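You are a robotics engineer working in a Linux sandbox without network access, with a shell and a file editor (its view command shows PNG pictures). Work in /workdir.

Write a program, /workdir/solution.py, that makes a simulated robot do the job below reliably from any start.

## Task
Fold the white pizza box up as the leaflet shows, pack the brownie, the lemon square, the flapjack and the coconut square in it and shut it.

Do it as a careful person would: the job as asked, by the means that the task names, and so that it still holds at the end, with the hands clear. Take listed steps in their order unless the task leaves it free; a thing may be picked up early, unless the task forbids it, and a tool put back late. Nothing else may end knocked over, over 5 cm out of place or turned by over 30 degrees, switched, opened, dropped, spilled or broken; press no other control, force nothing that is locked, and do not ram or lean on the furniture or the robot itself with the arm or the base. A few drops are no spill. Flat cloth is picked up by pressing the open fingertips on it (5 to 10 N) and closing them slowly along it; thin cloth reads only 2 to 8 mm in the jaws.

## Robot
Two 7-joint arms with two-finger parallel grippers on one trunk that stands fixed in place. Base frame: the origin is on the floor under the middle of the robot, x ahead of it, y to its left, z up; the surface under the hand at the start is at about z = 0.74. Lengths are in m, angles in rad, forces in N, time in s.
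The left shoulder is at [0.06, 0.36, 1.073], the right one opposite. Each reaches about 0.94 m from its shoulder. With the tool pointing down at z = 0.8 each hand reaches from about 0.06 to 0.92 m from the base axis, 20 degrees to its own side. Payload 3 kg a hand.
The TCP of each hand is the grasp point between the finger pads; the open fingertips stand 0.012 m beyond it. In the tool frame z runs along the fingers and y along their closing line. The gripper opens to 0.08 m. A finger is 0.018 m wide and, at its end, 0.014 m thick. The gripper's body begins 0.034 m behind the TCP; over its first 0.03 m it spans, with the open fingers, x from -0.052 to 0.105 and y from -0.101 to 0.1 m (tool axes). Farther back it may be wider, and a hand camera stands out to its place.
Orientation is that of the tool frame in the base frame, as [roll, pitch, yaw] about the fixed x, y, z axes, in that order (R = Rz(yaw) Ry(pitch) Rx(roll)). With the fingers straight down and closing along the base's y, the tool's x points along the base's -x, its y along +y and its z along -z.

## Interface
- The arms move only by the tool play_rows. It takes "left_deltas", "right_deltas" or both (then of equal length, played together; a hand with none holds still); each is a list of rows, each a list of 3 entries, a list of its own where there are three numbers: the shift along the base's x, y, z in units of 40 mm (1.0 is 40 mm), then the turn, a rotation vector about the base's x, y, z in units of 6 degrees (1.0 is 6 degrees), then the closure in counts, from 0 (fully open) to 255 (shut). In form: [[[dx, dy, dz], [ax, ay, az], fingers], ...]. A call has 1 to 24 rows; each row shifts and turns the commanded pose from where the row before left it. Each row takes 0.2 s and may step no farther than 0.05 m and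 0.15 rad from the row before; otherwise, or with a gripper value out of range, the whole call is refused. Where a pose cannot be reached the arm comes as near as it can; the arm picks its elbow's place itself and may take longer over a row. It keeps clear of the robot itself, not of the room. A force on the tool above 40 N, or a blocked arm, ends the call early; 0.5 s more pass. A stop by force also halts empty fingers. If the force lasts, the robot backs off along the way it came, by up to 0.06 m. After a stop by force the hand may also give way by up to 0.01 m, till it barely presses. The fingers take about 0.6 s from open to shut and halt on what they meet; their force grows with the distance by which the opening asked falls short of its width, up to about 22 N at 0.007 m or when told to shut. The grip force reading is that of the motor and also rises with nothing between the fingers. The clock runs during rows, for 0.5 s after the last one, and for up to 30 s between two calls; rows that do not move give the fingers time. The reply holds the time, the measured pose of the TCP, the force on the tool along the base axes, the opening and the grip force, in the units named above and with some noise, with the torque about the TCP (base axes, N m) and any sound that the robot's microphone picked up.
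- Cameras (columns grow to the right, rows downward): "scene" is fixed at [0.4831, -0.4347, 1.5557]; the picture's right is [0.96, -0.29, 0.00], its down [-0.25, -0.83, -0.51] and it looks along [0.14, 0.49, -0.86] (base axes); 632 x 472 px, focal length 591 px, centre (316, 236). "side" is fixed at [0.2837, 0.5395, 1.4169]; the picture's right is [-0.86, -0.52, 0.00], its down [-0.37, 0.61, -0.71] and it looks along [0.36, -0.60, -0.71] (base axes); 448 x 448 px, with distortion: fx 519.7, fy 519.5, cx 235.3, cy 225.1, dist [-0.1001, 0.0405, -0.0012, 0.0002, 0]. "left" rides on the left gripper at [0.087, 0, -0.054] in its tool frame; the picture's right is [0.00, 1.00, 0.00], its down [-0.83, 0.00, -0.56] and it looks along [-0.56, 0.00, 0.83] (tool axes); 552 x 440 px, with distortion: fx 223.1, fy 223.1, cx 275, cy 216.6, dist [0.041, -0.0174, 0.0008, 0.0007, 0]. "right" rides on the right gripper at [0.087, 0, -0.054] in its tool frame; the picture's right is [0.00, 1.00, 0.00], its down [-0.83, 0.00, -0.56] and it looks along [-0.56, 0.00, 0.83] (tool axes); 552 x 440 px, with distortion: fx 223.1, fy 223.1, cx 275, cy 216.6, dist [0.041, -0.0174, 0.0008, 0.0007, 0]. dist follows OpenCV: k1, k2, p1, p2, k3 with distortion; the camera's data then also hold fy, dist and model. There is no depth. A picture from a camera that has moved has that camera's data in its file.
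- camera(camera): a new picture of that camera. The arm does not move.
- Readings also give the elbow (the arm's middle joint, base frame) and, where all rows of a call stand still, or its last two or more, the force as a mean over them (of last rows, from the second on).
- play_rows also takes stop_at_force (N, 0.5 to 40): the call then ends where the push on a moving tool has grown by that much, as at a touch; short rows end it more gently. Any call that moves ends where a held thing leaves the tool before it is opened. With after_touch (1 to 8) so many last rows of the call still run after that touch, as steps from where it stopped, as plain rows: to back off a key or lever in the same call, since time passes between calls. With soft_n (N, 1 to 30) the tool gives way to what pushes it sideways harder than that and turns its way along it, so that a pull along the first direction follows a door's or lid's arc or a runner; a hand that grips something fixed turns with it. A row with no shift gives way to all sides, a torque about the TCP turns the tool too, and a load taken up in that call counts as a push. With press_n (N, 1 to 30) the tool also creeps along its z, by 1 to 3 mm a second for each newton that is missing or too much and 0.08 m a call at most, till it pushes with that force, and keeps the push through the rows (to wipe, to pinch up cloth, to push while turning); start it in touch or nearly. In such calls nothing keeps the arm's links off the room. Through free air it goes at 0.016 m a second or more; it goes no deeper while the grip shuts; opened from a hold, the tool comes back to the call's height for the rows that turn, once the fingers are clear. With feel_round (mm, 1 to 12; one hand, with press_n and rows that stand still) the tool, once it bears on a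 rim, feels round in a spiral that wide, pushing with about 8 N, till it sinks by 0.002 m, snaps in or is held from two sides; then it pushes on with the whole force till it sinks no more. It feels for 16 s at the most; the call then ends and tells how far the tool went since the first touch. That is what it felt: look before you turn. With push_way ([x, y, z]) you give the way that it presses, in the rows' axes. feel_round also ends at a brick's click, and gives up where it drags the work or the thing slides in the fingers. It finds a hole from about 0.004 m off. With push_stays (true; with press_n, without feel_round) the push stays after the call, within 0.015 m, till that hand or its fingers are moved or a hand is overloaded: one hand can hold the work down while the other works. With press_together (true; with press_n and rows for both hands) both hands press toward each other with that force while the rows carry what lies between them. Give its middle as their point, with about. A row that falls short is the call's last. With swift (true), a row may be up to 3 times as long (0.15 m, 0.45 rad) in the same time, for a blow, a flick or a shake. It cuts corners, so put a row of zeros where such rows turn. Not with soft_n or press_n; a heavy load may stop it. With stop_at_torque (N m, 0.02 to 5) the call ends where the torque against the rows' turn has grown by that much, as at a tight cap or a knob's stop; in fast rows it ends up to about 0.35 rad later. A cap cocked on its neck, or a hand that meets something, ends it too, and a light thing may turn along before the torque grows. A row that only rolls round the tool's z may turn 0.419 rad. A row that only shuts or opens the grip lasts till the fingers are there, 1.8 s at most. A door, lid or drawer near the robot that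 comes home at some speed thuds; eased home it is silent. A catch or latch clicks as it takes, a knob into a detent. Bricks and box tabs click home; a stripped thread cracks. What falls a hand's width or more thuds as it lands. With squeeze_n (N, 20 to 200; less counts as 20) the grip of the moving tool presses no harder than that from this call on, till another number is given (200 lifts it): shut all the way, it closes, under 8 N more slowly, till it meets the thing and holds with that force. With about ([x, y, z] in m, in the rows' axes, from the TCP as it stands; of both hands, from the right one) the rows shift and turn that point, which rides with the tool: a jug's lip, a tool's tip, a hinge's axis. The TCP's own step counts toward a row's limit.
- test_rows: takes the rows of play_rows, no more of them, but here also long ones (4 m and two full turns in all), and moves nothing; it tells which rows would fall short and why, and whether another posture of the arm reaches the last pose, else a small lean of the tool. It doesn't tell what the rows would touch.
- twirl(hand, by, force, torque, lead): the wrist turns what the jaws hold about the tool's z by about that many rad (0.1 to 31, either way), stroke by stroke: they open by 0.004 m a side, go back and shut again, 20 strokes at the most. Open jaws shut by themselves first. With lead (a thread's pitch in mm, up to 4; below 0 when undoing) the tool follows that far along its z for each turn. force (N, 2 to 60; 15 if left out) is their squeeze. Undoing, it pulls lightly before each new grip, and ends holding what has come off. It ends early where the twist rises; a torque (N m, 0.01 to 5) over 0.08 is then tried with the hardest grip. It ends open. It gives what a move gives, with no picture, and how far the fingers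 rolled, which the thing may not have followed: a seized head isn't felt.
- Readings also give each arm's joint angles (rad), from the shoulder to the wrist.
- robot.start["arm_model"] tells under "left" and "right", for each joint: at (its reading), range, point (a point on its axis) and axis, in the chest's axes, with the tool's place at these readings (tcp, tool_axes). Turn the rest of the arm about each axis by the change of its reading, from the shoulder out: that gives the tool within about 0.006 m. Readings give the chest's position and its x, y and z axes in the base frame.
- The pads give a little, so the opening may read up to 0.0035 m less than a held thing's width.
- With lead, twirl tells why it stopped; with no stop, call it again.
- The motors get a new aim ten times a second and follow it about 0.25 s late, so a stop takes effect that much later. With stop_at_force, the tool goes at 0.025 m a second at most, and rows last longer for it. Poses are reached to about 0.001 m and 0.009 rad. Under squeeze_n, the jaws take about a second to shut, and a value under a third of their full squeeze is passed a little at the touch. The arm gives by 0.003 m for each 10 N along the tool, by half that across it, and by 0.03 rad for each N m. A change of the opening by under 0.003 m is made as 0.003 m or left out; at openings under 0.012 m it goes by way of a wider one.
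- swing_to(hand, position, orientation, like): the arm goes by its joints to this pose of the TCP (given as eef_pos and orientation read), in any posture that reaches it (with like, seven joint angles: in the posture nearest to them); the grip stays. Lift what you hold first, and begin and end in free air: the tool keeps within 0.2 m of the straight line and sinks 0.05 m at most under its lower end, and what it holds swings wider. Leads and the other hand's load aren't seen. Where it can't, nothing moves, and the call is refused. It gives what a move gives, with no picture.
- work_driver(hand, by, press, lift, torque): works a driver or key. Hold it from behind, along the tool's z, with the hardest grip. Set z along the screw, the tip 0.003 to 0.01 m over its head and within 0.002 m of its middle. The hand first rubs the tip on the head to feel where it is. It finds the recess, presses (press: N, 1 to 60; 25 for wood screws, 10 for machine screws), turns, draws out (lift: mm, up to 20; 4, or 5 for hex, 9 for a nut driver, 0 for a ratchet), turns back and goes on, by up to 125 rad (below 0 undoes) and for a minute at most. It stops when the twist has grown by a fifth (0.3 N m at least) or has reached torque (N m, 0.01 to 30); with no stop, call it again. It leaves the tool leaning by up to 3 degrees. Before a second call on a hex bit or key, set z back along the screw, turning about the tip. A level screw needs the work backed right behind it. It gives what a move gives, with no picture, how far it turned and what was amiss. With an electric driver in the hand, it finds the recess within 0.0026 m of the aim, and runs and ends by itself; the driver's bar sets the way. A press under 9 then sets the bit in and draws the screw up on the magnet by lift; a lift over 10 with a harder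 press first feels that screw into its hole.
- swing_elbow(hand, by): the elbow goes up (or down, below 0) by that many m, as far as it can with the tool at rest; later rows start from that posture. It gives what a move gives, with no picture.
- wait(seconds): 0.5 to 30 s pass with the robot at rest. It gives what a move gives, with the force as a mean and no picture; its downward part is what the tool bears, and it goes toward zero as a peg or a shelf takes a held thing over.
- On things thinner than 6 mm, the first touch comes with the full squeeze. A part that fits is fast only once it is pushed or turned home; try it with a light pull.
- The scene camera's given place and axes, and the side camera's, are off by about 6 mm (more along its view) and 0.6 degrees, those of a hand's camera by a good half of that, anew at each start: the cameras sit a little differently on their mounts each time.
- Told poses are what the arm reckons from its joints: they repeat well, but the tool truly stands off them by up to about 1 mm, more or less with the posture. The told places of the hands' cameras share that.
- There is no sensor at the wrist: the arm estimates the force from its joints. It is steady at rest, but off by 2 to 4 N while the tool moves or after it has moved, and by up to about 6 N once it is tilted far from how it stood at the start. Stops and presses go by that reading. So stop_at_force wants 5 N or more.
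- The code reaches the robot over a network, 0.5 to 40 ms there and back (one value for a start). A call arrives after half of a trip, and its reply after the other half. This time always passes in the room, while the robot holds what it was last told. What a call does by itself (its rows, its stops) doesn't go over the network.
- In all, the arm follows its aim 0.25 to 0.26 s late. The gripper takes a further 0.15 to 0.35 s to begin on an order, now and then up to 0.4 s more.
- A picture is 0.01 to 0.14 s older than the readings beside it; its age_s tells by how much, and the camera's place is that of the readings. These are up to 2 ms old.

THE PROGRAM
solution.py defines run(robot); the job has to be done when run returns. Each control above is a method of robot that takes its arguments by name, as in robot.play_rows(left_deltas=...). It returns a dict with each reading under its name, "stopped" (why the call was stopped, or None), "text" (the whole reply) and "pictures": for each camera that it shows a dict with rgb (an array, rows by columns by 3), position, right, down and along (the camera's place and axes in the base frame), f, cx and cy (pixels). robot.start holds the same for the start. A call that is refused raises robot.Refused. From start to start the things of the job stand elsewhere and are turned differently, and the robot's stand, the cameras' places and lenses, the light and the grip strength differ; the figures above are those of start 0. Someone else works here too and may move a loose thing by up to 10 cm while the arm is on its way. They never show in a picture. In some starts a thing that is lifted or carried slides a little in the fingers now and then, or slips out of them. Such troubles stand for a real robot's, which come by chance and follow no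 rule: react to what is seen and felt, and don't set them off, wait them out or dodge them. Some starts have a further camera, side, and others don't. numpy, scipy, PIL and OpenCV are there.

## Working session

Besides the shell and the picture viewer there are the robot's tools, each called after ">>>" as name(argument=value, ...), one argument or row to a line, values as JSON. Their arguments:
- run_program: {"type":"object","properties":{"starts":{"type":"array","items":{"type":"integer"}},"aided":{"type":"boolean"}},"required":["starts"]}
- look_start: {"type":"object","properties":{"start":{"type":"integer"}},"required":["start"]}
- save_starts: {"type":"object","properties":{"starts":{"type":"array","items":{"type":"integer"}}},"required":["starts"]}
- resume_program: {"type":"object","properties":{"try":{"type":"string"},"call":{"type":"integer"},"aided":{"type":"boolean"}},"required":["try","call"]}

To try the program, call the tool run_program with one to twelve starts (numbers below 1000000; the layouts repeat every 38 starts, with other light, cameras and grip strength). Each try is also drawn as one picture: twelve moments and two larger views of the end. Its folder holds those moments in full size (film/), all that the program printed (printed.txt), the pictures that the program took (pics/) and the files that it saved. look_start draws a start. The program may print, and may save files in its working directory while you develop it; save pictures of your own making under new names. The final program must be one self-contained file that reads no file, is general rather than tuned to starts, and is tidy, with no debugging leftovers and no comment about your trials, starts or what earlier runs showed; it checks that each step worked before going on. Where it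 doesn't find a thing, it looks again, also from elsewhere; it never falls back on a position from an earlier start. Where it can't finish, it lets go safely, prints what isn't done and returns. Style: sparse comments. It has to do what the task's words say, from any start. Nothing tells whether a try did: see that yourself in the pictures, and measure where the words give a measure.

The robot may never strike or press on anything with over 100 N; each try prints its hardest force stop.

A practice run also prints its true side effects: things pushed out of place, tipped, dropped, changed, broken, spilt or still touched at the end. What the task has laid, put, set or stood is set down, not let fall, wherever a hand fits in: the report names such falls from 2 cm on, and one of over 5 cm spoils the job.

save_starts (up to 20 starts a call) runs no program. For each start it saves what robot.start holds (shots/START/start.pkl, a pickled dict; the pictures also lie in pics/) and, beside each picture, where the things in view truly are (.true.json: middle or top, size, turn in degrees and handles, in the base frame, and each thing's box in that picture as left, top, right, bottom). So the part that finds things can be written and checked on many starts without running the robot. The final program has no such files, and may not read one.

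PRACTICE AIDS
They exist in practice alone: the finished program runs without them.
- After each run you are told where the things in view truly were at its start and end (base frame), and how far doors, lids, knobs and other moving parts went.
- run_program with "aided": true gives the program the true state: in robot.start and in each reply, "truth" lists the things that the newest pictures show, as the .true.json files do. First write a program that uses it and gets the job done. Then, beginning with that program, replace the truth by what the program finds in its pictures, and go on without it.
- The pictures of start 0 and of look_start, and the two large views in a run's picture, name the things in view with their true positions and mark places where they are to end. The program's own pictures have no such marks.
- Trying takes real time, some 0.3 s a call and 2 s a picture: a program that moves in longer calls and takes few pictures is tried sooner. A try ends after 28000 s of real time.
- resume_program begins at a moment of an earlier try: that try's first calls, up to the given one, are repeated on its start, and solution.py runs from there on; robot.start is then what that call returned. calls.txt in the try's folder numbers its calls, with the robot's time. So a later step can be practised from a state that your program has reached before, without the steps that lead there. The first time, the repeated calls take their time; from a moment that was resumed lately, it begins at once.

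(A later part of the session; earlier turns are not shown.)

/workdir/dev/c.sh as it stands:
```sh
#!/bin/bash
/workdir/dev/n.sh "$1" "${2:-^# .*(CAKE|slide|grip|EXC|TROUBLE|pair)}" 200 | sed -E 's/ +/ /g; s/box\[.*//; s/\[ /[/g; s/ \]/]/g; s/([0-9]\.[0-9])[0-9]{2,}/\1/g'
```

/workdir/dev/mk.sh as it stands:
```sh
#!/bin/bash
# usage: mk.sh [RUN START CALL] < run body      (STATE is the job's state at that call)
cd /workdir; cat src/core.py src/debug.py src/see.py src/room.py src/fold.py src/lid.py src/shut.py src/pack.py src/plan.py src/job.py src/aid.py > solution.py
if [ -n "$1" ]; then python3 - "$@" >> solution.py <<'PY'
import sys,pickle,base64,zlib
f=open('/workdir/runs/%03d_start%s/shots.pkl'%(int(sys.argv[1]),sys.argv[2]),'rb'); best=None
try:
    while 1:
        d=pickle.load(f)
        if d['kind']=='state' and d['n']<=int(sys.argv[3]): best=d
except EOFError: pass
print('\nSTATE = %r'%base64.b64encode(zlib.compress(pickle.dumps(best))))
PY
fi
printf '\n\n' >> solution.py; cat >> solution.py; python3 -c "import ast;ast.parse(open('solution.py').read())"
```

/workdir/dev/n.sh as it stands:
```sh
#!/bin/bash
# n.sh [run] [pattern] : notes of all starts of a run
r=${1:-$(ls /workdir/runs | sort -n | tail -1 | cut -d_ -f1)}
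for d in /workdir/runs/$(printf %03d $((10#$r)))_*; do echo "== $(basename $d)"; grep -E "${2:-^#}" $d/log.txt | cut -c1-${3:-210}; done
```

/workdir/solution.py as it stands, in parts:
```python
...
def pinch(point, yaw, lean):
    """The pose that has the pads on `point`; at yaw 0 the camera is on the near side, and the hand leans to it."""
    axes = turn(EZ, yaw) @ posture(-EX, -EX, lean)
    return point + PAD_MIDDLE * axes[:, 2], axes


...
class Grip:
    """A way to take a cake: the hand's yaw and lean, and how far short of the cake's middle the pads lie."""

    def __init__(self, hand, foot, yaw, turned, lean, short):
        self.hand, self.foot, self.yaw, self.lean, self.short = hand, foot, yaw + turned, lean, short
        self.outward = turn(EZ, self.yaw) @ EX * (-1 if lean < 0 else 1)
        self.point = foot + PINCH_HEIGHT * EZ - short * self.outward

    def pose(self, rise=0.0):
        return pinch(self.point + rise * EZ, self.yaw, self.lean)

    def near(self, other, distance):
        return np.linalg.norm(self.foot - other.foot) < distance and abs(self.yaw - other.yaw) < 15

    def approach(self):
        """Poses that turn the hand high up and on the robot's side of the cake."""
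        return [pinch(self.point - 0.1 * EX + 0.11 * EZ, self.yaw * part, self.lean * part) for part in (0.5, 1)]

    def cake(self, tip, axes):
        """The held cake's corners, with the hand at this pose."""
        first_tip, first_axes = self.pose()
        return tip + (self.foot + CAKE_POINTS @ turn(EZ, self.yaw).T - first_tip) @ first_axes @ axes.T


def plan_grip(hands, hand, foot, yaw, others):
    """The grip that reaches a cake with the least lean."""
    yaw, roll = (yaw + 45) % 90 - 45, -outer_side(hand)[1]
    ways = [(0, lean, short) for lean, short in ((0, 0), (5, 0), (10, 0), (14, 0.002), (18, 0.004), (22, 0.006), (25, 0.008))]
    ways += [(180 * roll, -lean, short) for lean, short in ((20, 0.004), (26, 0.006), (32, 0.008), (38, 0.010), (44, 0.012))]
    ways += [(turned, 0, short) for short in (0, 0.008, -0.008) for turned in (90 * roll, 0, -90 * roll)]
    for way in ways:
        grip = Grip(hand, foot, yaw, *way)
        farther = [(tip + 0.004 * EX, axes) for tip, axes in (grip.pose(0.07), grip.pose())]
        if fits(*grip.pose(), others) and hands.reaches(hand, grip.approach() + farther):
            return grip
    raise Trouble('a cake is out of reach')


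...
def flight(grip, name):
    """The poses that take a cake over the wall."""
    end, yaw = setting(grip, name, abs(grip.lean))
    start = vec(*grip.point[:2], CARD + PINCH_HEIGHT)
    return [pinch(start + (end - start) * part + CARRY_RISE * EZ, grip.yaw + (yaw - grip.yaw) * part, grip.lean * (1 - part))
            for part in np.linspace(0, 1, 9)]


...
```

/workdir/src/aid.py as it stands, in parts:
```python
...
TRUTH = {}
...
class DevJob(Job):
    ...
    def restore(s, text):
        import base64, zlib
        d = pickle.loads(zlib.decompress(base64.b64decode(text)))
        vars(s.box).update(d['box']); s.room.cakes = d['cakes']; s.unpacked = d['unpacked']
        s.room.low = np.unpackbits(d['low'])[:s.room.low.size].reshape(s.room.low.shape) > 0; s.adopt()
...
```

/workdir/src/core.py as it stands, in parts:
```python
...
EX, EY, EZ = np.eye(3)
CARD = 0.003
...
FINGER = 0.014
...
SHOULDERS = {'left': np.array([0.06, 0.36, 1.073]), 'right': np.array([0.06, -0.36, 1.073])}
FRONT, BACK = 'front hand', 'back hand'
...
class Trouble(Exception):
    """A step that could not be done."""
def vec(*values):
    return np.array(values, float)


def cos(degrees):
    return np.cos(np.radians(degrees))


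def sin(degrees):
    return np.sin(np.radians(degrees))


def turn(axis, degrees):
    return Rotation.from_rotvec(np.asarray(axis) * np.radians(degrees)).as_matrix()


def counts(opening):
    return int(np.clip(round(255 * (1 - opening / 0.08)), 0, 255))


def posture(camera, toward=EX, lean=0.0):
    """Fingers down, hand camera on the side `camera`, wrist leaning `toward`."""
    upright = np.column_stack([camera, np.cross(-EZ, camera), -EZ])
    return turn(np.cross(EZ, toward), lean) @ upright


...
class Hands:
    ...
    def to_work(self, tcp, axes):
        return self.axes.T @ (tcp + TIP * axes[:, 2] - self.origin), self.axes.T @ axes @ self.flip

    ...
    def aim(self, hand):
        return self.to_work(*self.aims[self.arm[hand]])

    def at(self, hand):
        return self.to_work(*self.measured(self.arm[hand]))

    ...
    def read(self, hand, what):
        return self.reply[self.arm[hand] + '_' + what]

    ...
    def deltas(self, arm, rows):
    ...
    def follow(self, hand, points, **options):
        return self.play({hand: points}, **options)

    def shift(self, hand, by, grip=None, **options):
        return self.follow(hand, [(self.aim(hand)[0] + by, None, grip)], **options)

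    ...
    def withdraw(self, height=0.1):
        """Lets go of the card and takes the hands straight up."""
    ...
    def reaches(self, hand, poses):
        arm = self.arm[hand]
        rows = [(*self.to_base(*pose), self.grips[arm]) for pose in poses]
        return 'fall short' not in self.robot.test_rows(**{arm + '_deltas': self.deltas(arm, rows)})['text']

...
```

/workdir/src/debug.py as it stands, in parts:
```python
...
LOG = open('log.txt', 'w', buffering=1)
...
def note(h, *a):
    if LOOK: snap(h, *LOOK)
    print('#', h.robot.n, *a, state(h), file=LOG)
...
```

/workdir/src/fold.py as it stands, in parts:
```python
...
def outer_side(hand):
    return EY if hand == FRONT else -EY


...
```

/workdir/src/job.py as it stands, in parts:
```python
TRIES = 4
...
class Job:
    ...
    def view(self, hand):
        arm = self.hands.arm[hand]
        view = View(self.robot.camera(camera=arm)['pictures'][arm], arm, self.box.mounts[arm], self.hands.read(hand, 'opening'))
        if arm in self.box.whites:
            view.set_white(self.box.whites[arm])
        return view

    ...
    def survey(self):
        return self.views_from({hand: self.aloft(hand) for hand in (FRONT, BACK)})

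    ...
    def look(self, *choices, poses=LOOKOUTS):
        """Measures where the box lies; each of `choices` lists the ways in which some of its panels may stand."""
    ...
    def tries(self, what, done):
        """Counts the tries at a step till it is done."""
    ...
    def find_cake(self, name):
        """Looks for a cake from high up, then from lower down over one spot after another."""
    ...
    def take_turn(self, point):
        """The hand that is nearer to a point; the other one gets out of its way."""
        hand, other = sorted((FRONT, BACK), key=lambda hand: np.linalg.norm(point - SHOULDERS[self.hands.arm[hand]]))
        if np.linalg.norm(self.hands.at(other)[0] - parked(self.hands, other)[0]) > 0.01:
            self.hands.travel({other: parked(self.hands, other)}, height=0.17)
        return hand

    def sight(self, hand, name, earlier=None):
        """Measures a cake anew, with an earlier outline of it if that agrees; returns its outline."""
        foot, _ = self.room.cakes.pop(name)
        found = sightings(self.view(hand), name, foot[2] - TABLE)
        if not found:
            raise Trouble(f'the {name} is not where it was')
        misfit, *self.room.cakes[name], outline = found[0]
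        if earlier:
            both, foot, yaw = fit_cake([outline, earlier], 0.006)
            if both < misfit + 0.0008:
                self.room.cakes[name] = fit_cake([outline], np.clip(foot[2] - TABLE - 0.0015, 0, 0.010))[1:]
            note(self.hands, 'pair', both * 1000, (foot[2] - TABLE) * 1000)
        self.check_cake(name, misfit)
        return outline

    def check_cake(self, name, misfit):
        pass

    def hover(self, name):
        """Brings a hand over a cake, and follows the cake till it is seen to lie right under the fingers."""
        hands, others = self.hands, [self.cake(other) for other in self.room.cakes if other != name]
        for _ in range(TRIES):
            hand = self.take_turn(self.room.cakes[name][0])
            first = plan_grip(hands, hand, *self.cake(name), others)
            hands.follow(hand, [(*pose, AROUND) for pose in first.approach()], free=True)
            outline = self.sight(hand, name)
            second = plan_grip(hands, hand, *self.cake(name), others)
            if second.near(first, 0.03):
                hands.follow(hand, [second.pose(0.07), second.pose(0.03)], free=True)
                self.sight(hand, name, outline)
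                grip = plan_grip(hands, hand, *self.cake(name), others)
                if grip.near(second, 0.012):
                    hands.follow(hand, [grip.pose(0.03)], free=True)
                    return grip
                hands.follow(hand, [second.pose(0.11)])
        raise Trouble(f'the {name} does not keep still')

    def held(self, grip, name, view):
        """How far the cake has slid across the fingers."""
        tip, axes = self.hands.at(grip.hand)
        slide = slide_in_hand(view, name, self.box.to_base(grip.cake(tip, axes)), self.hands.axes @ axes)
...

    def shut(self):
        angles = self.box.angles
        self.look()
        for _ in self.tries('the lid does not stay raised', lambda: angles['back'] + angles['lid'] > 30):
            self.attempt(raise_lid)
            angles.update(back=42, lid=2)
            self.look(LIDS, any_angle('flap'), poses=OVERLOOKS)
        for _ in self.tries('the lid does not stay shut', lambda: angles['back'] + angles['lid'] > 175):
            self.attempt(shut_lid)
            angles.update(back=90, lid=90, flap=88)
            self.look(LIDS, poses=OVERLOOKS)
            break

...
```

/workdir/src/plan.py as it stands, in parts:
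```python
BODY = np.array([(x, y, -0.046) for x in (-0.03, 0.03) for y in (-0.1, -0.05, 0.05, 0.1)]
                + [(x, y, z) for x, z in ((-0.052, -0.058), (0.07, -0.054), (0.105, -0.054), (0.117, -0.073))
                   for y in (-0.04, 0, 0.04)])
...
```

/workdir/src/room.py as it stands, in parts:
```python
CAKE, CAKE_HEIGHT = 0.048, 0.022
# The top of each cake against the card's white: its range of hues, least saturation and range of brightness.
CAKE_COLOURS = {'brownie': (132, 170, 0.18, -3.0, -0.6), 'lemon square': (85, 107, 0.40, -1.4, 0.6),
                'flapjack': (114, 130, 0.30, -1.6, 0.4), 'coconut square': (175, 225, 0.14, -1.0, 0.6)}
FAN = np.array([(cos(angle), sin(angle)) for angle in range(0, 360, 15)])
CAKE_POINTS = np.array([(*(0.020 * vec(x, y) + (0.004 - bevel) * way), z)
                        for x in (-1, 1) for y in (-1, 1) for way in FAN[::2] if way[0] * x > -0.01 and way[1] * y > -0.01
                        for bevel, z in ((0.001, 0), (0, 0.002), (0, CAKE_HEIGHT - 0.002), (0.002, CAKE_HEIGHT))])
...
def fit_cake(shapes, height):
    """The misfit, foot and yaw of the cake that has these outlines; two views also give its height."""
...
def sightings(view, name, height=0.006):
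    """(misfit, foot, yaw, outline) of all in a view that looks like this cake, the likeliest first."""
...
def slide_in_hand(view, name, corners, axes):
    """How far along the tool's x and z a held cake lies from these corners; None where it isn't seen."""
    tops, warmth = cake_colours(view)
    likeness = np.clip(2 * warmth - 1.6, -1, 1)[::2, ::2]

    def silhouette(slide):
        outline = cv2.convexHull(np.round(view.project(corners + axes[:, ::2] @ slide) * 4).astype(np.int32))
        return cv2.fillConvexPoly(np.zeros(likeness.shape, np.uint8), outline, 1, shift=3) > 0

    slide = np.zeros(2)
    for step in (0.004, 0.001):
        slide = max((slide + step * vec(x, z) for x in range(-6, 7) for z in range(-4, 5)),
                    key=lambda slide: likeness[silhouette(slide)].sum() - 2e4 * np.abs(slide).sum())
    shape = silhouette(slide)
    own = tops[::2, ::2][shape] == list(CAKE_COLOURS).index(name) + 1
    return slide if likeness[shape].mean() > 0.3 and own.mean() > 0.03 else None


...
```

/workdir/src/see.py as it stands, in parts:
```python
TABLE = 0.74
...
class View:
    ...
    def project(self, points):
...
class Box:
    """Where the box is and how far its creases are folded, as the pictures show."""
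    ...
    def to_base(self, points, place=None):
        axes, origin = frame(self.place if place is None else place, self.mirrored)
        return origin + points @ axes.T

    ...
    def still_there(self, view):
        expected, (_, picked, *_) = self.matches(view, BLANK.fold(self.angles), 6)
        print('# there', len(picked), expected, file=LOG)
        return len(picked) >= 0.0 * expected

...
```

View /workdir/pics/v.png

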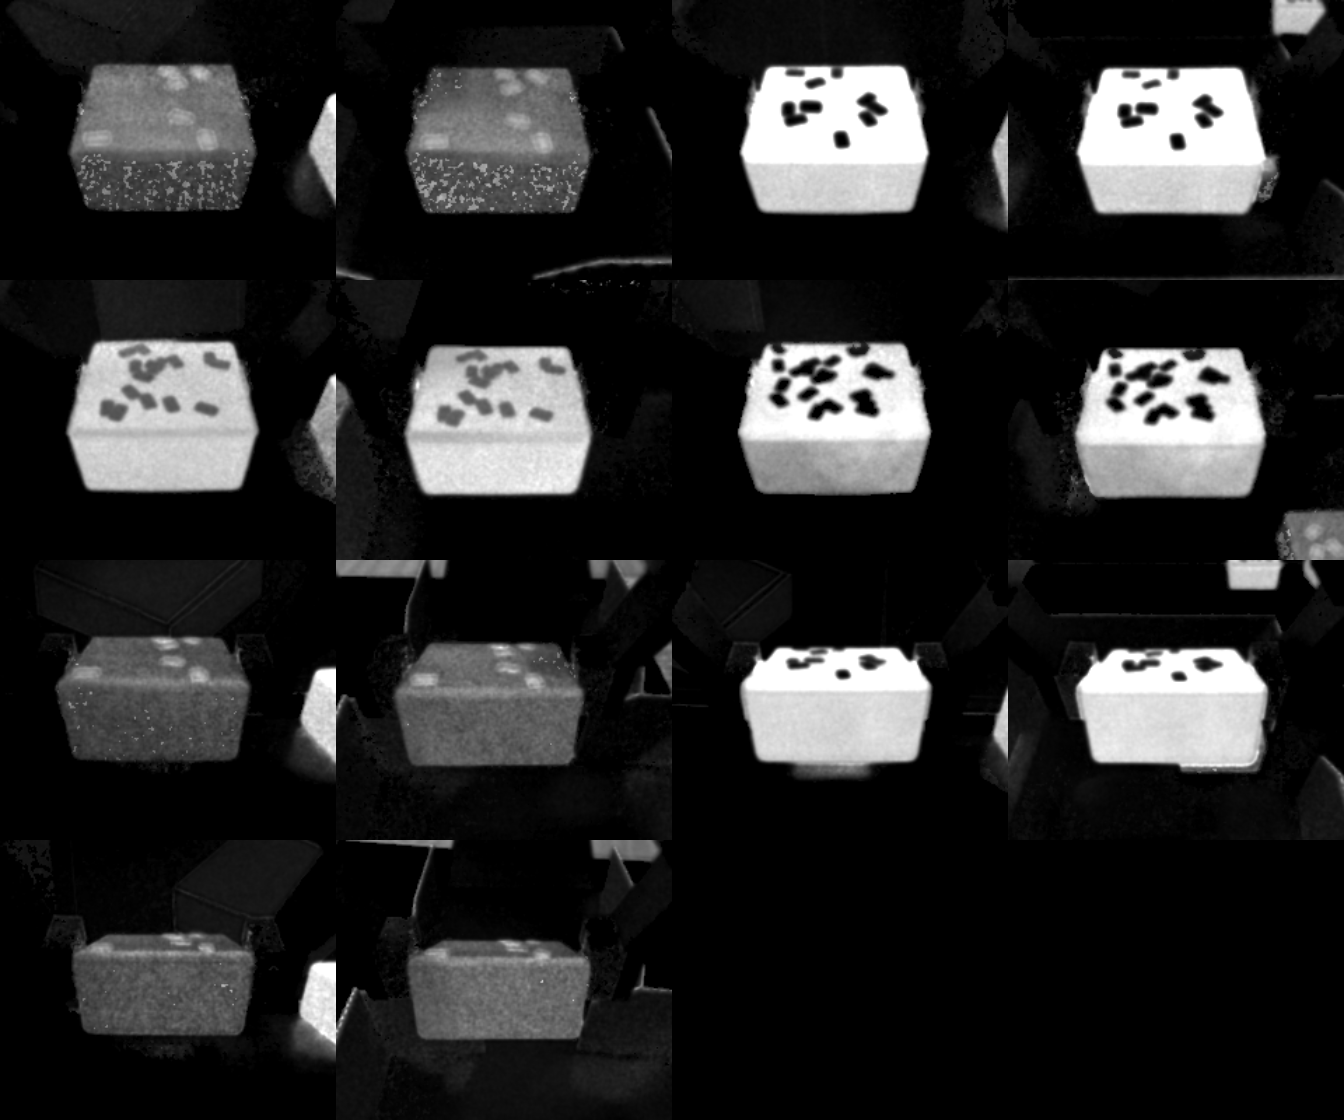

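```bash
cd /workdir; python3 - <<'EOF'
s=open('src/room.py').read()
s=s.replace("    likeness = np.clip(2 * warmth - 1.6, -1, 1)[::2, ::2]\n","    likeness = np.clip(4 * warmth / (0.95 if name == 'brownie' else 2.4) - 2, -1, 1)[::2, ::2]\n")
s=s.replace("- 2e4 * np.abs(slide).sum())","- 4e3 * np.linalg.norm(slide))")
open('src/room.py','w').write(s)
EOF
python3 /tmp/t.py | sed 's/array//g; s/  */ /g' | grep held
```

```text
4 233 held brown 0.0s [([-5., 3.]), ([2., 6.]), ([-17., 3.])]
4 235 held brown 0.0s [([-4., 2.]), ([4., 5.]), ([-16., 2.])]
4 265 held lemon 0.0s [([-4., 2.]), ([4., 5.]), ([-16., 2.])]
4 267 held lemon 0.0s [([-2., 0.]), ([6., 3.]), ([-14., 0.])]
2 249 held brown 0.0s [([-3., 0.]), ([3., 5.]), ([-15., 0.])]
2 251 held brown 0.0s [([-6., 2.]), ([2., 5.]), ([-18., 2.])]
21 234 held brown 0.0s [([-3., 0.]), ([3., 5.]), ([-15., 0.])]
21 236 held brown 0.0s [([-7., 2.]), ([1., 5.]), ([-19., 2.])]
21 256 held lemon 0.0s [([-2., 0.]), ([6., 3.]), ([-14., 0.])]
21 258 held lemon 0.0s [([-3., 1.]), ([5., 4.]), ([-15., 1.])]
21 283 held flapj 0.0s [([-4., 2.]), ([4., 5.]), ([-16., 2.])]
21 285 held flapj 0.0s [([-5., 1.]), ([3., 4.]), ([-17., 1.])]
21 301 held cocon 0.0s [([-3., 1.]), ([5., 4.]), ([-15., 1.])]
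21 303 held cocon 0.0s [([-2., 1.]), ([6., 4.]), ([-14., 1.])]
```

```bash
cd /workdir; python3 - <<'EOF'
s=open('src/room.py').read()
s=s.replace('''    def silhouette(slide):
        outline = cv2.convexHull(np.round(view.project(corners + axes[:, ::2] @ slide) * 4).astype(np.int32))
''','''    squeezed = corners - 0.035 * (corners - corners.mean(0))

    def silhouette(slide):
        outline = cv2.convexHull(np.round(view.project(squeezed + axes[:, ::2] @ slide) * 4).astype(np.int32))
''').replace("[::2, ::2]\n\n    squeezed","[::2, ::2]\n    squeezed")
open('src/room.py','w').write(s)
EOF
python3 /tmp/t.py | sed 's/array//g; s/  */ /g' | grep held
cat > src/pack.py <<'EOF'


# Each cake's place on the floor, and whether the jaws close across the box there.
PLACES = {'brownie': (0.016, -0.048, True), 'lemon square': (-0.042, -0.020, False),
          'flapjack': (-0.016, 0.041, True), 'coconut square': (0.042, 0.019, False)}
PINCH_HEIGHT, PAD_MIDDLE, CARRY_RISE = 0.0135, 0.0065, 0.056
AROUND, HOLDING, LOOSE = 0.063, 0.046, 0.055
RIM_POINTS = np.array([(x, y, 0) for x in np.linspace(-1, 1, 5) for y in np.linspace(-1, 1, 5)]) * CAKE / 2


def pinch(point, yaw, lean):
    """The pose that has the pads on `point`; at yaw 0 the camera is on the near side, and the hand leans to it."""
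    axes = turn(EZ, yaw) @ posture(-EX, -EX, lean)
    return point + PAD_MIDDLE * axes[:, 2], axes


def overhead(foot, yaw):
    """The pose from which the camera sees a cake past the box's walls."""
    return pinch(foot + turn(EZ, yaw) @ vec(0.045, 0, 0.095), yaw, 0)


def parked(hands, hand):
    return hands.to_work(SHOULDERS[hands.arm[hand]] + vec(0.42, 0, -0.06), posture(-EX))


def in_box(foot):
    return np.abs(foot[:2]).max() < 0.075


def on_cakes(points, cakes, margin):
    return any((np.abs((points - foot) @ turn(EZ, yaw)) < vec(CAKE / 2, CAKE / 2, CAKE_HEIGHT) + margin).all(1).any()
               for foot, yaw in cakes)


def fits(tip, axes, opening, cakes):
    """Whether the hand, so far open, stays off the box's walls and these cakes."""
    fingers = tip + np.array([(x, side * (opening / 2 + out), z) for x in (-0.009, 0, 0.009) for side in (-1, 1) for out, z in
                              ((0, 0), (0.005, 0), (0.01, 0), (FINGER, 0), (0.02, -0.015), (0.026, -0.025))]) @ axes.T
    body = tip + BODY @ axes.T
    off_fingers, off_body = (np.abs(points[:, :2]).max(1) - 0.082 for points in (fingers, body))
    return not (on_cakes(fingers, cakes, 0.002) or (np.abs(off_fingers) < 0.004).any()
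                or ((off_body < 0.01) & (body[:, 2] < 0.0535)).any())


def free_place(name, cakes):
    """The place nearest to a cake's own that these cakes leave free for it and the fingers, or None."""
    *own, own_way = PLACES[name]
    places = [(x, y, across) for x in np.arange(-0.05, 0.0501, 0.002) for y in np.arange(-0.052, 0.0481, 0.002)
              for across in (False, True)]
    for x, y, across in sorted(places, key=lambda place: np.hypot(*(vec(*place[:2]) - own)) + 0.03 * (place[2] != own_way)):
        foot = vec(x, y, CARD)
        if not on_cakes(foot + RIM_POINTS, cakes, 0.005) and fits(*pinch(foot + PINCH_HEIGHT * EZ, 90 * across, 0), LOOSE, cakes):
            return x, y, across
    return None


def leave_room(names, cakes):
    """Whether these cakes in the box leave room for the named ones."""
    place = names and free_place(names[0], cakes)
    return not names or bool(place and leave_room(names[1:], cakes + [(vec(*place[:2], CARD), 0.0)]))


class Grip:
    """A way to take a cake: the hand's yaw and lean, and how far short of the cake's middle the pads lie."""

    def __init__(self, hand, foot, yaw, opening, turned, lean, short):
        self.hand, self.foot, self.opening, self.yaw, self.lean, self.short = hand, foot, opening, yaw + turned, lean, short
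        self.point = foot + PINCH_HEIGHT * EZ - short * turn(EZ, self.yaw) @ EX * (-1 if lean < 0 else 1)

    def pose(self, rise=0.0):
        return pinch(self.point + rise * EZ, self.yaw, self.lean)

    def near(self, other, distance):
        return np.linalg.norm(self.foot - other.foot) < distance and abs(self.yaw - other.yaw) < 15

    def approach(self):
        """Poses that turn the hand high up and on the robot's side of the cake, and end where it sees the cake."""
        poses = [pinch(self.point - 0.1 * EX + 0.11 * EZ, self.yaw * part, self.lean * part) for part in (0.5, 1)]
        return poses + [overhead(self.foot, self.yaw)] * bool(in_box(self.foot))

    def cake(self, tip, axes):
        """The held cake's corners, with the hand at this pose."""
        first_tip, first_axes = self.pose()
        return tip + (self.foot + CAKE_POINTS @ turn(EZ, self.yaw).T - first_tip) @ first_axes @ axes.T


def plan_grip(hands, hand, foot, yaw, others):
    """The grip that reaches a cake with the least lean."""
    yaw, roll = (yaw + 45) % 90 - 45, -outer_side(hand)[1]
    ways = [(0, lean, short) for lean, short in ((0, 0), (5, 0), (10, 0), (14, 0.002), (18, 0.004), (22, 0.006), (25, 0.008))]
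    ways += [(180 * roll, -lean, short) for lean, short in ((20, 0.004), (26, 0.006), (32, 0.008), (38, 0.010), (44, 0.012))]
    upright = [(turned, 0, short) for short in (0, 0.008, -0.008, 0.014, -0.014) for turned in (0, 90 * roll, -90 * roll)]
    for opening in (AROUND, LOOSE):
        for way in upright if in_box(foot) else ways + upright:
            grip = Grip(hand, foot, yaw, opening, *way)
            farther = [(tip + 0.004 * EX, axes) for tip, axes in (grip.pose(0.07), grip.pose())]
            if fits(*grip.pose(), opening, others) and hands.reaches(hand, grip.approach() + farther):
                return grip
    raise Trouble('a cake is out of reach')


def take_cake(hands, grip):
    hands.follow(grip.hand, [grip.pose(rise) for rise in (0.015, 0.005, 0)], free=True)
    hands.follow(grip.hand, [(*grip.pose(), counts(HOLDING))])
    hands.follow(grip.hand, [grip.pose(rise) for rise in (0.003, 0.012)])


def setting(grip, place, angle, slid=0.0):
    """The pose over a place while the cake, which hangs at `angle`, turns down about its low edge."""
    x, y, across = place
    yaw = -90 * outer_side(grip.hand)[1] * across
    ahead, reach = turn(EZ, yaw) @ EX, CAKE / 2 + grip.short
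    slack = reach - reach * cos(angle) + PINCH_HEIGHT * sin(angle)
    point = vec(x, y, CARD + reach * sin(angle) + PINCH_HEIGHT * cos(angle))
    return point + ((0.6 * slack - grip.short) * (-1 if grip.lean < 0 else 1) + slid) * ahead, yaw


def flight(grip, place):
    """The poses that take a cake over the wall."""
    end, yaw = setting(grip, place, abs(grip.lean))
    start = vec(*grip.point[:2], CARD + PINCH_HEIGHT)
    return [pinch(start + (end - start) * part + CARRY_RISE * EZ, grip.yaw + (yaw - grip.yaw) * part, grip.lean * (1 - part))
            for part in np.linspace(0, 1, 9)]


def carry_cake(hands, grip, place):
    try:
        hands.follow(grip.hand, flight(grip, place), step=0.03)
    except Trouble:
        put_cake_back(hands, grip, place)
        raise


def put_cake_back(hands, grip, place):
    path, here = flight(grip, place), hands.at(grip.hand)[0]
    reached = np.argmin([np.linalg.norm(tip - here) for tip, _ in path])
    hands.follow(grip.hand, path[reached::-1] + [grip.pose(rise) for rise in (0.02, 0.005, 0)], step=0.03)


def set_cake_down(hands, grip, place, slid):
    tilt = abs(grip.lean)
    over, yaw = setting(grip, place, tilt, slid)
    path = [pinch(over + part * CARRY_RISE * EZ, yaw, 0) for part in (1, 0.6, 0.25, 0.08)]
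    hands.follow(grip.hand, path + [pinch(*setting(grip, place, angle, slid), 0) for angle in np.linspace(tilt, 0, 2 + int(tilt / 8))])


def let_cake_go(hands, hand):
    hands.shift(hand, np.zeros(3), counts(LOOSE))
    hands.follow(hand, [(vec(*hands.aim(hand)[0][:2], 0.075),)], step=0.02, free=True)
EOF
cat > /tmp/t3.py <<'EOF'
exec(open('/workdir/dev/shots.py').read())
cakes=[]
for n in PLACES:
    t=time.time(); p=free_place(n,cakes); print(n,np.array(p)*1000,time.time()-t); cakes.append((vec(*p[:2],CARD),0.0))
rng=np.random.default_rng(0)
for sd in (0.002,0.004,0.007):
    ok=0;t=time.time()
    for k in range(20):
        cakes=[]
        for n in PLACES:
            p=free_place(n,cakes)
            if p is None: break
            cakes.append((vec(*(np.array(p[:2])+rng.normal(0,sd,2)*([.4,1] if p[2] else [1,.4])),CARD),rng.normal(0,2)))
        else: ok+=1
    print(sd,ok,time.time()-t)
t=time.time(); print(leave_room(list(PLACES)[1:],[(vec(0,0,CARD),20)]),time.time()-t)
EOF
python3 /tmp/t3.py
```

```text
4 233 held brown 0.1s [([-2., 1.]), ([4., 5.]), ([-14., 1.])]
4 235 held brown 0.0s [([-1., 0.]), ([7., 3.]), ([-13., 0.])]
4 265 held lemon 0.0s [([-1., 0.]), ([7., 3.]), ([-13., 0.])]
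4 267 held lemon 0.0s [([ 1., -2.]), ([9., 1.]), ([-10., -3.])]
2 249 held brown 0.0s [([ 0., -2.]), ([8., 1.]), ([-12., -2.])]
2 251 held brown 0.0s [([-3., 0.]), ([5., 3.]), ([-15., 0.])]
21 234 held brown 0.1s [([ 0., -2.]), ([8., 1.]), ([-12., -2.])]
21 236 held brown 0.1s [([-3., -1.]), ([5., 2.]), ([-15., -1.])]
21 256 held lemon 0.0s [([ 1., -2.]), ([7., 2.]), ([-11., -2.])]
21 258 held lemon 0.0s [([ 0., -1.]), ([8., 2.]), ([-12., -1.])]
21 283 held flapj 0.0s [([-1., 0.]), ([7., 3.]), ([-13., 0.])]
21 285 held flapj 0.0s [([-2., -1.]), ([6., 1.]), ([-14., -2.])]
21 301 held cocon 0.0s [([ 1., -2.]), ([9., 1.]), ([-11., -2.])]
21 303 held cocon 0.0s [([0., 0.]), ([8., 3.]), ([-12., 0.])]
brownie [  16.  -48. 1000.] 0.015246391296386719
lemon square [-42. -20.   0.] 0.017457246780395508
flapjack [ -16.   40. 1000.] 0.014873743057250977Traceback (most recent call last):
  File "/tmp/t3.py", line 4, in <module>
    t=time.time(); p=free_place(n,cakes); print(n,np.array(p)*1000,time.time()-t); cakes.append((vec(*p[:2],CARD),0.0))
                                                  ~~~~~~~~~~~^~~~~
TypeError: unsupported operand type(s) for *: 'NoneType' and 'int'
```

```bash
cd /workdir; python3 - <<'EOF'
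s=open('src/pack.py').read()
s=s.replace("""{'brownie': (0.016, -0.048, True), 'lemon square': (-0.042, -0.020, False),
          'flapjack': (-0.016, 0.041, True), 'coconut square': (0.042, 0.019, False)}""","""{'brownie': (0.010, -0.050, True), 'lemon square': (-0.046, -0.018, False),
          'flapjack': (-0.014, 0.042, True), 'coconut square': (0.046, 0.020, False)}""")
s=s.replace("(0.02, -0.015), (0.026","(0.019, -0.015), (0.026").replace("on_cakes(fingers, cakes, 0.002)","on_cakes(fingers, cakes, 0.001)")
open('src/pack.py','w').write(s)
s=open('src/job.py').read()
a=s.index("    def sight(self"); b=s.index("    def shut(self):")
s=s[:a]+'''    def sight(self, hand, name, earlier=None):
        """Measures a cake anew, with an earlier outline of it if that agrees; returns its outline."""
        foot, _ = self.room.cakes.pop(name)
        found = sightings(self.view(hand), name, CARD if in_box(self.box.to_work(foot)) else foot[2] - TABLE)
        if not found:
            raise Trouble(f'the {name} is not where it was')
        misfit, *self.room.cakes[name], outline = found[0]
        if earlier:
            both, foot, yaw = fit_cake([outline, earlier], 0.006)
            if both < misfit + 0.0008:
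                self.room.cakes[name] = vec(*foot[:2], np.clip(foot[2] - 0.001, TABLE, TABLE + 0.010)), yaw
            note(self.hands, 'pair', both * 1000, (foot[2] - TABLE) * 1000)
        self.check_cake(name, misfit)
        return outline

    def check_cake(self, name, misfit):
        pass

    def hover(self, name):
        """Brings a hand over a cake, and follows the cake till it is seen to lie right under the fingers."""
        hands, others = self.hands, [self.cake(other) for other in self.room.cakes if other != name]
        for _ in range(TRIES):
            hand = self.take_turn(self.room.cakes[name][0])
            first = plan_grip(hands, hand, *self.cake(name), others)
            hands.follow(hand, [(*pose, counts(first.opening)) for pose in first.approach()], free=True)
            outline = self.sight(hand, name)
            grip = second = plan_grip(hands, hand, *self.cake(name), others)
            if second.near(first, 0.03):
                hands.follow(hand, [(*second.pose(0.07), counts(second.opening)), second.pose(0.03)], free=True)
                if not in_box(second.foot):
                    self.sight(hand, name, outline)
                    grip = plan_grip(hands, hand, *self.cake(name), others)
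                if grip.near(second, 0.012):
                    hands.follow(hand, [(*grip.pose(0.03), counts(grip.opening))], free=True)
                    return grip
                hands.follow(hand, [second.pose(0.11)])
        raise Trouble(f'the {name} does not keep still')

    def held(self, grip, name, view):
        """How far the cake has slid across the fingers."""
        tip, axes = self.hands.at(grip.hand)
        slide = slide_in_hand(view, name, self.box.to_base(grip.cake(tip, axes)), self.hands.axes @ axes)
        note(self.hands, 'slide', None if slide is None else slide * 1000)
        self.check_cake(name, None)
        if slide is None or abs(slide[0]) > 0.025 or slide[1] > 0.015:
            raise Trouble(f'the {name} is not in the hand')
        return slide[0] - np.clip(slide[0], -0.0015, 0.0015)

    def packed_cakes(self, but=None):
        return [self.cake(name) for name in self.room.cakes if name != but and in_box(self.cake(name)[0])]

    def move_cake(self, name):
        hands, place = self.hands, free_place(name, self.packed_cakes(name))
        if not place:
            raise Trouble(f'no room is left for the {name}')
        grip = self.hover(name)
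        note(hands, 'grip', name, grip.hand, round(grip.yaw), grip.lean, np.array(place) * 1000)
        del self.room.cakes[name]
        try:
            take_cake(hands, grip)
            self.held(grip, name, self.view(grip.hand))
            carry_cake(hands, grip, place)
            view = self.view(grip.hand)
            slid, in_place = self.held(grip, name, view), self.box.still_there(view)
            if in_place:
                set_cake_down(hands, grip, place, slid)
            else:
                put_cake_back(hands, grip, place)
        finally:
            let_cake_go(hands, grip.hand)
        if not in_place:
            raise Trouble('the box has been moved')
        foot = vec(*place[:2], CARD)
        self.room.cakes[name] = self.box.to_base(foot), 0.0
        hands.follow(grip.hand, [overhead(foot, setting(grip, place, 0)[1])], free=True)
        self.sight(grip.hand, name)

    def pack(self, name):
        later = [other for other in self.unpacked if other != name]

        def packed():
            if name not in self.room.cakes:
                self.find_cake(name)
            return in_box(self.cake(name)[0]) and leave_room(later, self.packed_cakes())

        for _ in self.tries(f'the {name} is not in the box', packed):
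            try:
                self.move_cake(name)
            except Trouble as trouble:
                note(self.hands, 'TROUBLE', trouble)
                self.room.cakes.pop(name, None)
                self.hands.withdraw()
                self.look()
        self.unpacked.remove(name)

'''+s[b:]
open('src/job.py','w').write(s)
s=open('src/see.py').read()
s=s.replace("return len(picked) >= 0.0 * expected","return len(picked) >= 0.2 * expected")
open('src/see.py','w').write(s)
EOF
python3 /tmp/t3.py
dev/mk.sh 71 2 256 <<'EOF'
@guarded
def run(j):
    j.restore(STATE); h = j.hands
    h.withdraw()
    j.survey()
    c = TRUTH['lemon square']
    j.room.cakes['lemon square'] = vec(*c['centre'])-0.011*EZ, c['yaw']
    hand = j.take_turn(vec(*c['centre']))
    foot, yaw = j.cake('lemon square'); yaw = (yaw+45)%90-45
    for way in [(0,25,0.008),(0,30,0.010),(0,33,0.012)]+[(t,-l,s) for t in (-180,180) for l,s in ((32,.008),(38,.01),(44,.012),(52,.012))]:
        g = Grip(hand, foot, yaw, AROUND, *way)
        rows = [(*h.to_base(*p), 0) for p in g.approach()+[g.pose(0.07), g.pose()]]
        print('#', way, j.robot.test_rows(**{h.arm[hand]+'_deltas': h.deltas(h.arm[hand], rows)})['text'][:330], file=LOG)
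EOF
```

```text
brownie [  10.  -50. 1000.] 0.015276432037353516
lemon square [-46. -18.   0.] 0.016939163208007812
flapjack [ -14.   42. 1000.] 0.014828205108642578
coconut square [46. 20.  0.] 0.014982461929321289
0.002 20 1.1864285469055176
0.004 20 1.1797244548797607
0.007 19 1.3027374744415283
False 0.09941220283508301
```

>>> resume_program(
  try="071_start2",
  call=9,
  aided=true,
)

```text
start 2: the program ran to its end; ended at 21 s after 17 calls; force stops 0; side effects: none; picture: runs/073_start2/film.png
truly, at the start (base frame, m): white pizza box middle [0.686, 0.015, 0.741], turned -168.0 degrees; brownie middle [0.896, 0.128, 0.759], turned -95.0 degrees; white pizza box inside top [0.687, 0.013, 0.743], turned -168.0 degrees; lemon square middle [0.89, 0.046, 0.759], turned -92.0 degrees; flapjack middle [0.885, -0.036, 0.759], turned -97.0 degrees; coconut square middle [0.879, -0.118, 0.759], turned -93.0 degrees; blue lolly stick middle [0.663, 0.327, 0.797], turned -90.0 degrees; white pizza box inner wall middle [0.653, 0.177, 0.741], turned to 0.0 degrees (shut 90.0, open 0.0); white pizza box right front ear middle [0.561, 0.104, 0.741], turned to -0.0 degrees (shut 90.0, open 0.0); white pizza box wall top middle [0.659, 0.15, 0.741], turned to -0.0 degrees (shut 90.0, open 0.0); purple lolly stick middle [0.738, 0.327, 0.797], turned -90.0 degrees; white pizza box front wall middle [0.664, 0.123, 0.741], turned to -0.0 degrees (shut 90.0, open 0.0); orange lolly stick middle [0.663, 0.403, 0.797], turned -90.0 degrees; white pizza box right back ear middle [0.605, -0.114, 0.741], turned to 0.0 degrees (shut 90.0, open 0.0); white pizza box right lid wing middle [0.637, -0.219, 0.741], turned to 0.0 degrees (shut 90.0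, open 0.0); stick holder middle [0.738, 0.365, 0.769], turned -90.0 degrees
truly, at the end (base frame, m): white pizza box middle [0.686, 0.015, 0.741], turned -168.0 degrees; brownie middle [0.896, 0.128, 0.759], turned -95.0 degrees; white pizza box inside top [0.687, 0.013, 0.743], turned -168.0 degrees; lemon square middle [0.89, 0.046, 0.759], turned -92.0 degrees; flapjack middle [0.885, -0.036, 0.759], turned -97.0 degrees; coconut square middle [0.879, -0.118, 0.759], turned -93.0 degrees; white pizza box right lid wing middle [0.637, -0.219, 0.741], turned to 0.0 degrees (shut 90.0, open 0.0); blue lolly stick middle [0.663, 0.327, 0.797], turned -90.0 degrees; orange lolly stick middle [0.663, 0.403, 0.797], turned -90.0 degrees; purple lolly stick middle [0.738, 0.327, 0.797], turned -90.0 degrees; yellow lolly stick middle [0.738, 0.403, 0.797], turned -90.0 degrees; white pizza box right back ear middle [0.605, -0.114, 0.741], turned to 0.0 degrees (shut 90.0, open 0.0); white pizza box lid flap middle [0.75, -0.296, 0.741], turned to 0.0 degrees (shut 90.0, open 0.0); white pizza box lid middle [0.73, -0.197, 0.741], turned to 0.0 degrees (shut 90.0, open 0.0); green lolly stick middle [0.813, 0.327, 0.797], turned -90.0 degrees; stick holder middle [0.738, 0.365, 0.769], turned -90.0 degrees
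truly, parts that move: white pizza box inner wall turns from 90 (shut) to 0 (open) degrees: 0 at the start, 0 to 0 on the way, 0 at the end; white pizza box right front ear turns from 90 (shut) to 0 (open) degrees: -0 at the start, -0 to -0 on the way, -0 at the end; white pizza box wall top turns from 90 (shut) to 0 (open) degrees: -0 at the start, -0 to -0 on the way, -0 at the end; white pizza box front wall turns from 90 (shut) to 0 (open) degrees: -0 at the start, -0 to -0 on the way, -0 at the end; white pizza box right back ear turns from 90 (shut) to 0 (open) degrees: 0 at the start, 0 to 0 on the way, 0 at the end; white pizza box right lid wing turns from 90 (shut) to 0 (open) degrees: 0 at the start, 0 to 0 on the way, 0 at the end; white pizza box lid flap turns from 90 (shut) to 0 (open) degrees: 0 at the start, 0 to 0 on the way, 0 at the end; white pizza box lid turns from 90 (shut) to 0 (open) degrees: 0 at the start, 0 to 0 on the way, 0 at the end
```

```bash
cd /workdir; grep -E "^#" runs/073_start2/log.txt | cut -c1-330
```

```text
# (0, 25, 0.008) left hand would fall short: row 4 (row 4: the arm is stretched; short by 0.058 m and 0.0 rad; no clear posture reaches the last pose from here)
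# (0, 30, 0.01) every row is in reach
# (0, 33, 0.012) every row is in reach
# (-180, -32, 0.008) left hand would fall short: row 1, 2 (row 1: the arm is stretched; short by 0.026 m and 0.087 rad; another posture of the arm reaches the last pose)
# (-180, -38, 0.01) left hand would fall short: row 1, 2 (row 1: the arm is stretched; short by 0.035 m and 0.122 rad; another posture of the arm reaches the last pose)
# (-180, -44, 0.012) left hand would fall short: row 1, 2 (row 1: the arm is stretched; short by 0.042 m and 0.157 rad; another posture of the arm reaches the last pose)
# (-180, -52, 0.012) left hand would fall short: row 1, 2 (row 1: the arm is stretched; short by 0.055 m and 0.209 rad; another posture of the arm reaches the last pose)
# (180, -32, 0.008) left hand would fall short: row 2, 3, 4 (row 2: joint 7 at its end (1 is at the shoulder); short by 0.001 m and 0.768 rad; another posture of the arm reaches the last pose)
# (180, -38, 0.01) left hand would fall short: row 2, 3, 4 (row 2: joint 7 at its end (1 is at the shoulder); short by 0.002 m and 0.698 rad; another posture of the arm reaches the last pose)
# (180, -44, 0.012) left hand would fall short: row 2, 3, 4 (row 2: joint 7 at its end (1 is at the shoulder); short by 0.002 m and 0.559 rad; another posture of the arm reaches the last pose)
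# (180, -52, 0.012) left hand would fall short: row 2, 3, 4 (row 2: joint 7 at its end (1 is at the shoulder); short by 0.001 m and 0.262 rad; another posture of the arm reaches the last pose)
# 17 end box[38  0  1] -168 t0 
```

```bash
cd /workdir; python3 - <<'EOF'
s=open('src/pack.py').read()
s=s.replace("""((0, 0), (5, 0), (10, 0), (14, 0.002), (18, 0.004), (22, 0.006), (25, 0.008))]
    ways += [(180 * roll, -lean, short) for lean, short in ((20, 0.004), (26, 0.006), (32, 0.008), (38, 0.010), (44, 0.012))]""","""((0, 0), (5, 0), (10, 0), (14, 0.002), (18, 0.004), (22, 0.006), (25, 0.008),
                                                   (29, 0.011))]
    ways += [(180 * roll, -lean, short) for lean, short in ((20, 0.004), (26, 0.006), (32, 0.008), (38, 0.010), (44, 0.012))]""")
s=s.replace("poses = [pinch(self.point - 0.1 * EX + 0.11 * EZ, self.yaw * part, self.lean * part) for part in (0.5, 1)]",
"""before = 0.1 if self.lean >= 0 else 0.19
        poses = [pinch(self.point - back * EX + 0.11 * EZ, self.yaw * part, self.lean * part)
                 for back, part in ((before, 0.5), (before, 1), (0.1 if self.lean >= 0 else 0.06, 1))]""")
open('src/pack.py','w').write(s)
EOF
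cat /tmp/p1.py; dev/mk.sh < /tmp/p1.py
```

```text
@guarded
def run(j):
    j.find_blank()
    j.room.find_cakes(j.survey(), j.unpacked)
    for name in PLACES: j.pack(name)
```

>>> run_program(
  starts=[40],
  aided=true,
)

```text
start 40: the program ran to its end; ended at 54 s after 245 calls; force stops 0; side effects: none; picture: runs/074_start40/film.png
truly, at the start (base frame, m): white pizza box middle [0.686, 0.015, 0.741], turned -168.0 degrees; brownie middle [0.896, 0.128, 0.759], turned -95.0 degrees; white pizza box inside top [0.687, 0.013, 0.743], turned -168.0 degrees; lemon square middle [0.89, 0.046, 0.759], turned -92.0 degrees; flapjack middle [0.885, -0.036, 0.759], turned -97.0 degrees; coconut square middle [0.879, -0.118, 0.759], turned -93.0 degrees; blue lolly stick middle [0.663, 0.327, 0.797], turned -90.0 degrees; white pizza box right lid wing middle [0.637, -0.219, 0.741], turned to 0.0 degrees (shut 90.0, open 0.0); purple lolly stick middle [0.738, 0.327, 0.797], turned -90.0 degrees; white pizza box right back ear middle [0.605, -0.114, 0.741], turned to 0.0 degrees (shut 90.0, open 0.0); orange lolly stick middle [0.663, 0.403, 0.797], turned -90.0 degrees; white pizza box inner wall middle [0.653, 0.177, 0.741], turned to 0.0 degrees (shut 90.0, open 0.0); green lolly stick middle [0.813, 0.327, 0.797], turned -90.0 degrees; white pizza box wall top middle [0.659, 0.15, 0.741], turned to -0.0 degrees (shut 90.0, open 0.0); white pizza box lid middle [0.73, -0.197, 0.741], turned to 0.0 degrees (shut 90.0, open 0.0); white pizza box front wall middle [0.664, 0.123, 0.741], turned to -0.0 degrees (shut 90.0, open 0.0)
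truly, at the end (base frame, m): white pizza box middle [0.686, 0.015, 0.741], turned -168.0 degrees; brownie middle [0.896, 0.128, 0.759], turned -95.0 degrees; white pizza box inside top [0.687, 0.013, 0.743], turned -168.0 degrees; lemon square middle [0.89, 0.046, 0.759], turned -92.0 degrees; flapjack middle [0.885, -0.036, 0.759], turned -97.0 degrees; coconut square middle [0.879, -0.118, 0.759], turned -93.0 degrees; white pizza box left front ear middle [0.767, 0.146, 0.741], turned to -0.0 degrees (shut 90.0, open 0.0); white pizza box front wall middle [0.664, 0.123, 0.741], turned to -0.0 degrees (shut 90.0, open 0.0); white pizza box left side middle [0.79, 0.036, 0.741], turned to 0.0 degrees (shut 90.0, open 0.0); white pizza box wall top middle [0.659, 0.15, 0.741], turned to -0.0 degrees (shut 90.0, open 0.0); white pizza box inner wall middle [0.653, 0.177, 0.741], turned to 0.0 degrees (shut 90.0, open 0.0); purple lolly stick middle [0.738, 0.327, 0.797], turned -90.0 degrees; green lolly stick middle [0.813, 0.327, 0.797], turned -90.0 degrees; blue lolly stick middle [0.663, 0.327, 0.797], turned -90.0 degrees; narrow platter middle [0.888, 0.005, 0.744], turned -94.0 degrees; white pizza box right front ear middle [0.561, 0.104, 0.741], turned to -0.0 degrees (shut 90.0, open 0.0)
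truly, parts that move: white pizza box right lid wing turns from 90 (shut) to 0 (open) degrees: 0 at the start, 0 to 0 on the way, 0 at the end; white pizza box right back ear turns from 90 (shut) to 0 (open) degrees: 0 at the start, 0 to 0 on the way, 0 at the end; white pizza box inner wall turns from 90 (shut) to 0 (open) degrees: 0 at the start, 0 to 0 on the way, 0 at the end; white pizza box wall top turns from 90 (shut) to 0 (open) degrees: -0 at the start, -0 to -0 on the way, -0 at the end; white pizza box lid turns from 90 (shut) to 0 (open) degrees: 0 at the start, 0 to 0 on the way, 0 at the end; white pizza box front wall turns from 90 (shut) to 0 (open) degrees: -0 at the start, -0 to -0 on the way, -0 at the end; white pizza box lid flap turns from 90 (shut) to 0 (open) degrees: 0 at the start, 0 to 0 on the way, 0 at the end; white pizza box left lid wing turns from 90 (shut) to 0 (open) degrees: 0 at the start, 0 to 0 on the way, 0 at the end
<run_path>.Trouble: the brownie is not in the box
```

```bash
cd /workdir; dev/c.sh 74 '^# .*(BLANK|LOOK|EXC|TROUBLE|CAKE)' | head; cat > /tmp/t.py <<'EOF'
exec(open('/workdir/dev/shots.py').read())
for bx in (0.686,0.66,0.648,0.635,0.62):
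  for yaw in (0,8):
    box=Box(); box.place=vec(bx,0.01,yaw); out=[]
    for c,cy in (((0.896,0.128),-95),((0.89,0.046),-92),((0.885,-0.036),-97),((0.879,-0.118),-93)):
        foot=box.to_work(vec(*c,0.748)); y=(cy-yaw+45)%90-45
        out.append(''.join('x' if fits(*Grip(FRONT,foot,y,AROUND,*w).pose(),AROUND,[]) else '.' for w in ((0,22,.006),(0,25,.008),(0,29,.011),(180,-32,.008),(180,-38,.01),(180,-44,.012))))
    print(bx,yaw,out)
EOF
python3 /tmp/t.py
```

```text
== 074_start40
# 14 BLANK 20s share 0.96 err [1. -0.9 -0.6] {} [35, 34]
# 26 CAKE brown at [227.4 70.2 19.] tilt 0 err [2.7 -3. -2.] 0 misfit 0.8
# 72 TROUBLE a cake is out of reach 
# 75 LOOK [] 37s share 0.98 err [1.2 -0.5 -0.5] {} [86, 38]
# 128 TROUBLE a cake is out of reach 
# 131 LOOK [] 43s share 0.97 err [1.2 -0. -0.4] {} [84, 26]
# 184 TROUBLE a cake is out of reach 
# 187 LOOK [] 48s share 0.97 err [1.1 0.1 -0.4] {} [83, 27]
# 239 TROUBLE a cake is out of reach 
0.686 0 ['...xxx', '...xxx', '...xxx', '...xxx']
0.686 8 ['...xxx', '...xxx', '...xxx', '...xxx']
0.66 0 ['x..xxx', '...xxx', '...xxx', '...xxx']
0.66 8 ['xxxxxx', '...xxx', '...xxx', '...xxx']
0.648 0 ['xxxxxx', 'xxxxxx', 'x..xxx', 'x..xxx']
0.648 8 ['xxxxxx', 'xxxxxx', '...xxx', 'xx.xxx']
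0.635 0 ['xxxxxx', 'xxxxxx', 'xxxxxx', 'xxxxxx']
0.635 8 ['xxxxxx', 'xxxxxx', 'xx.xxx', 'xxxxxx']
0.62 0 ['xxxxxx', 'xxxxxx', 'xxxxxx', 'xxxxxx']
0.62 8 ['xxxxxx', 'xxxxxx', 'xxxxxx', 'xxxxxx']
```

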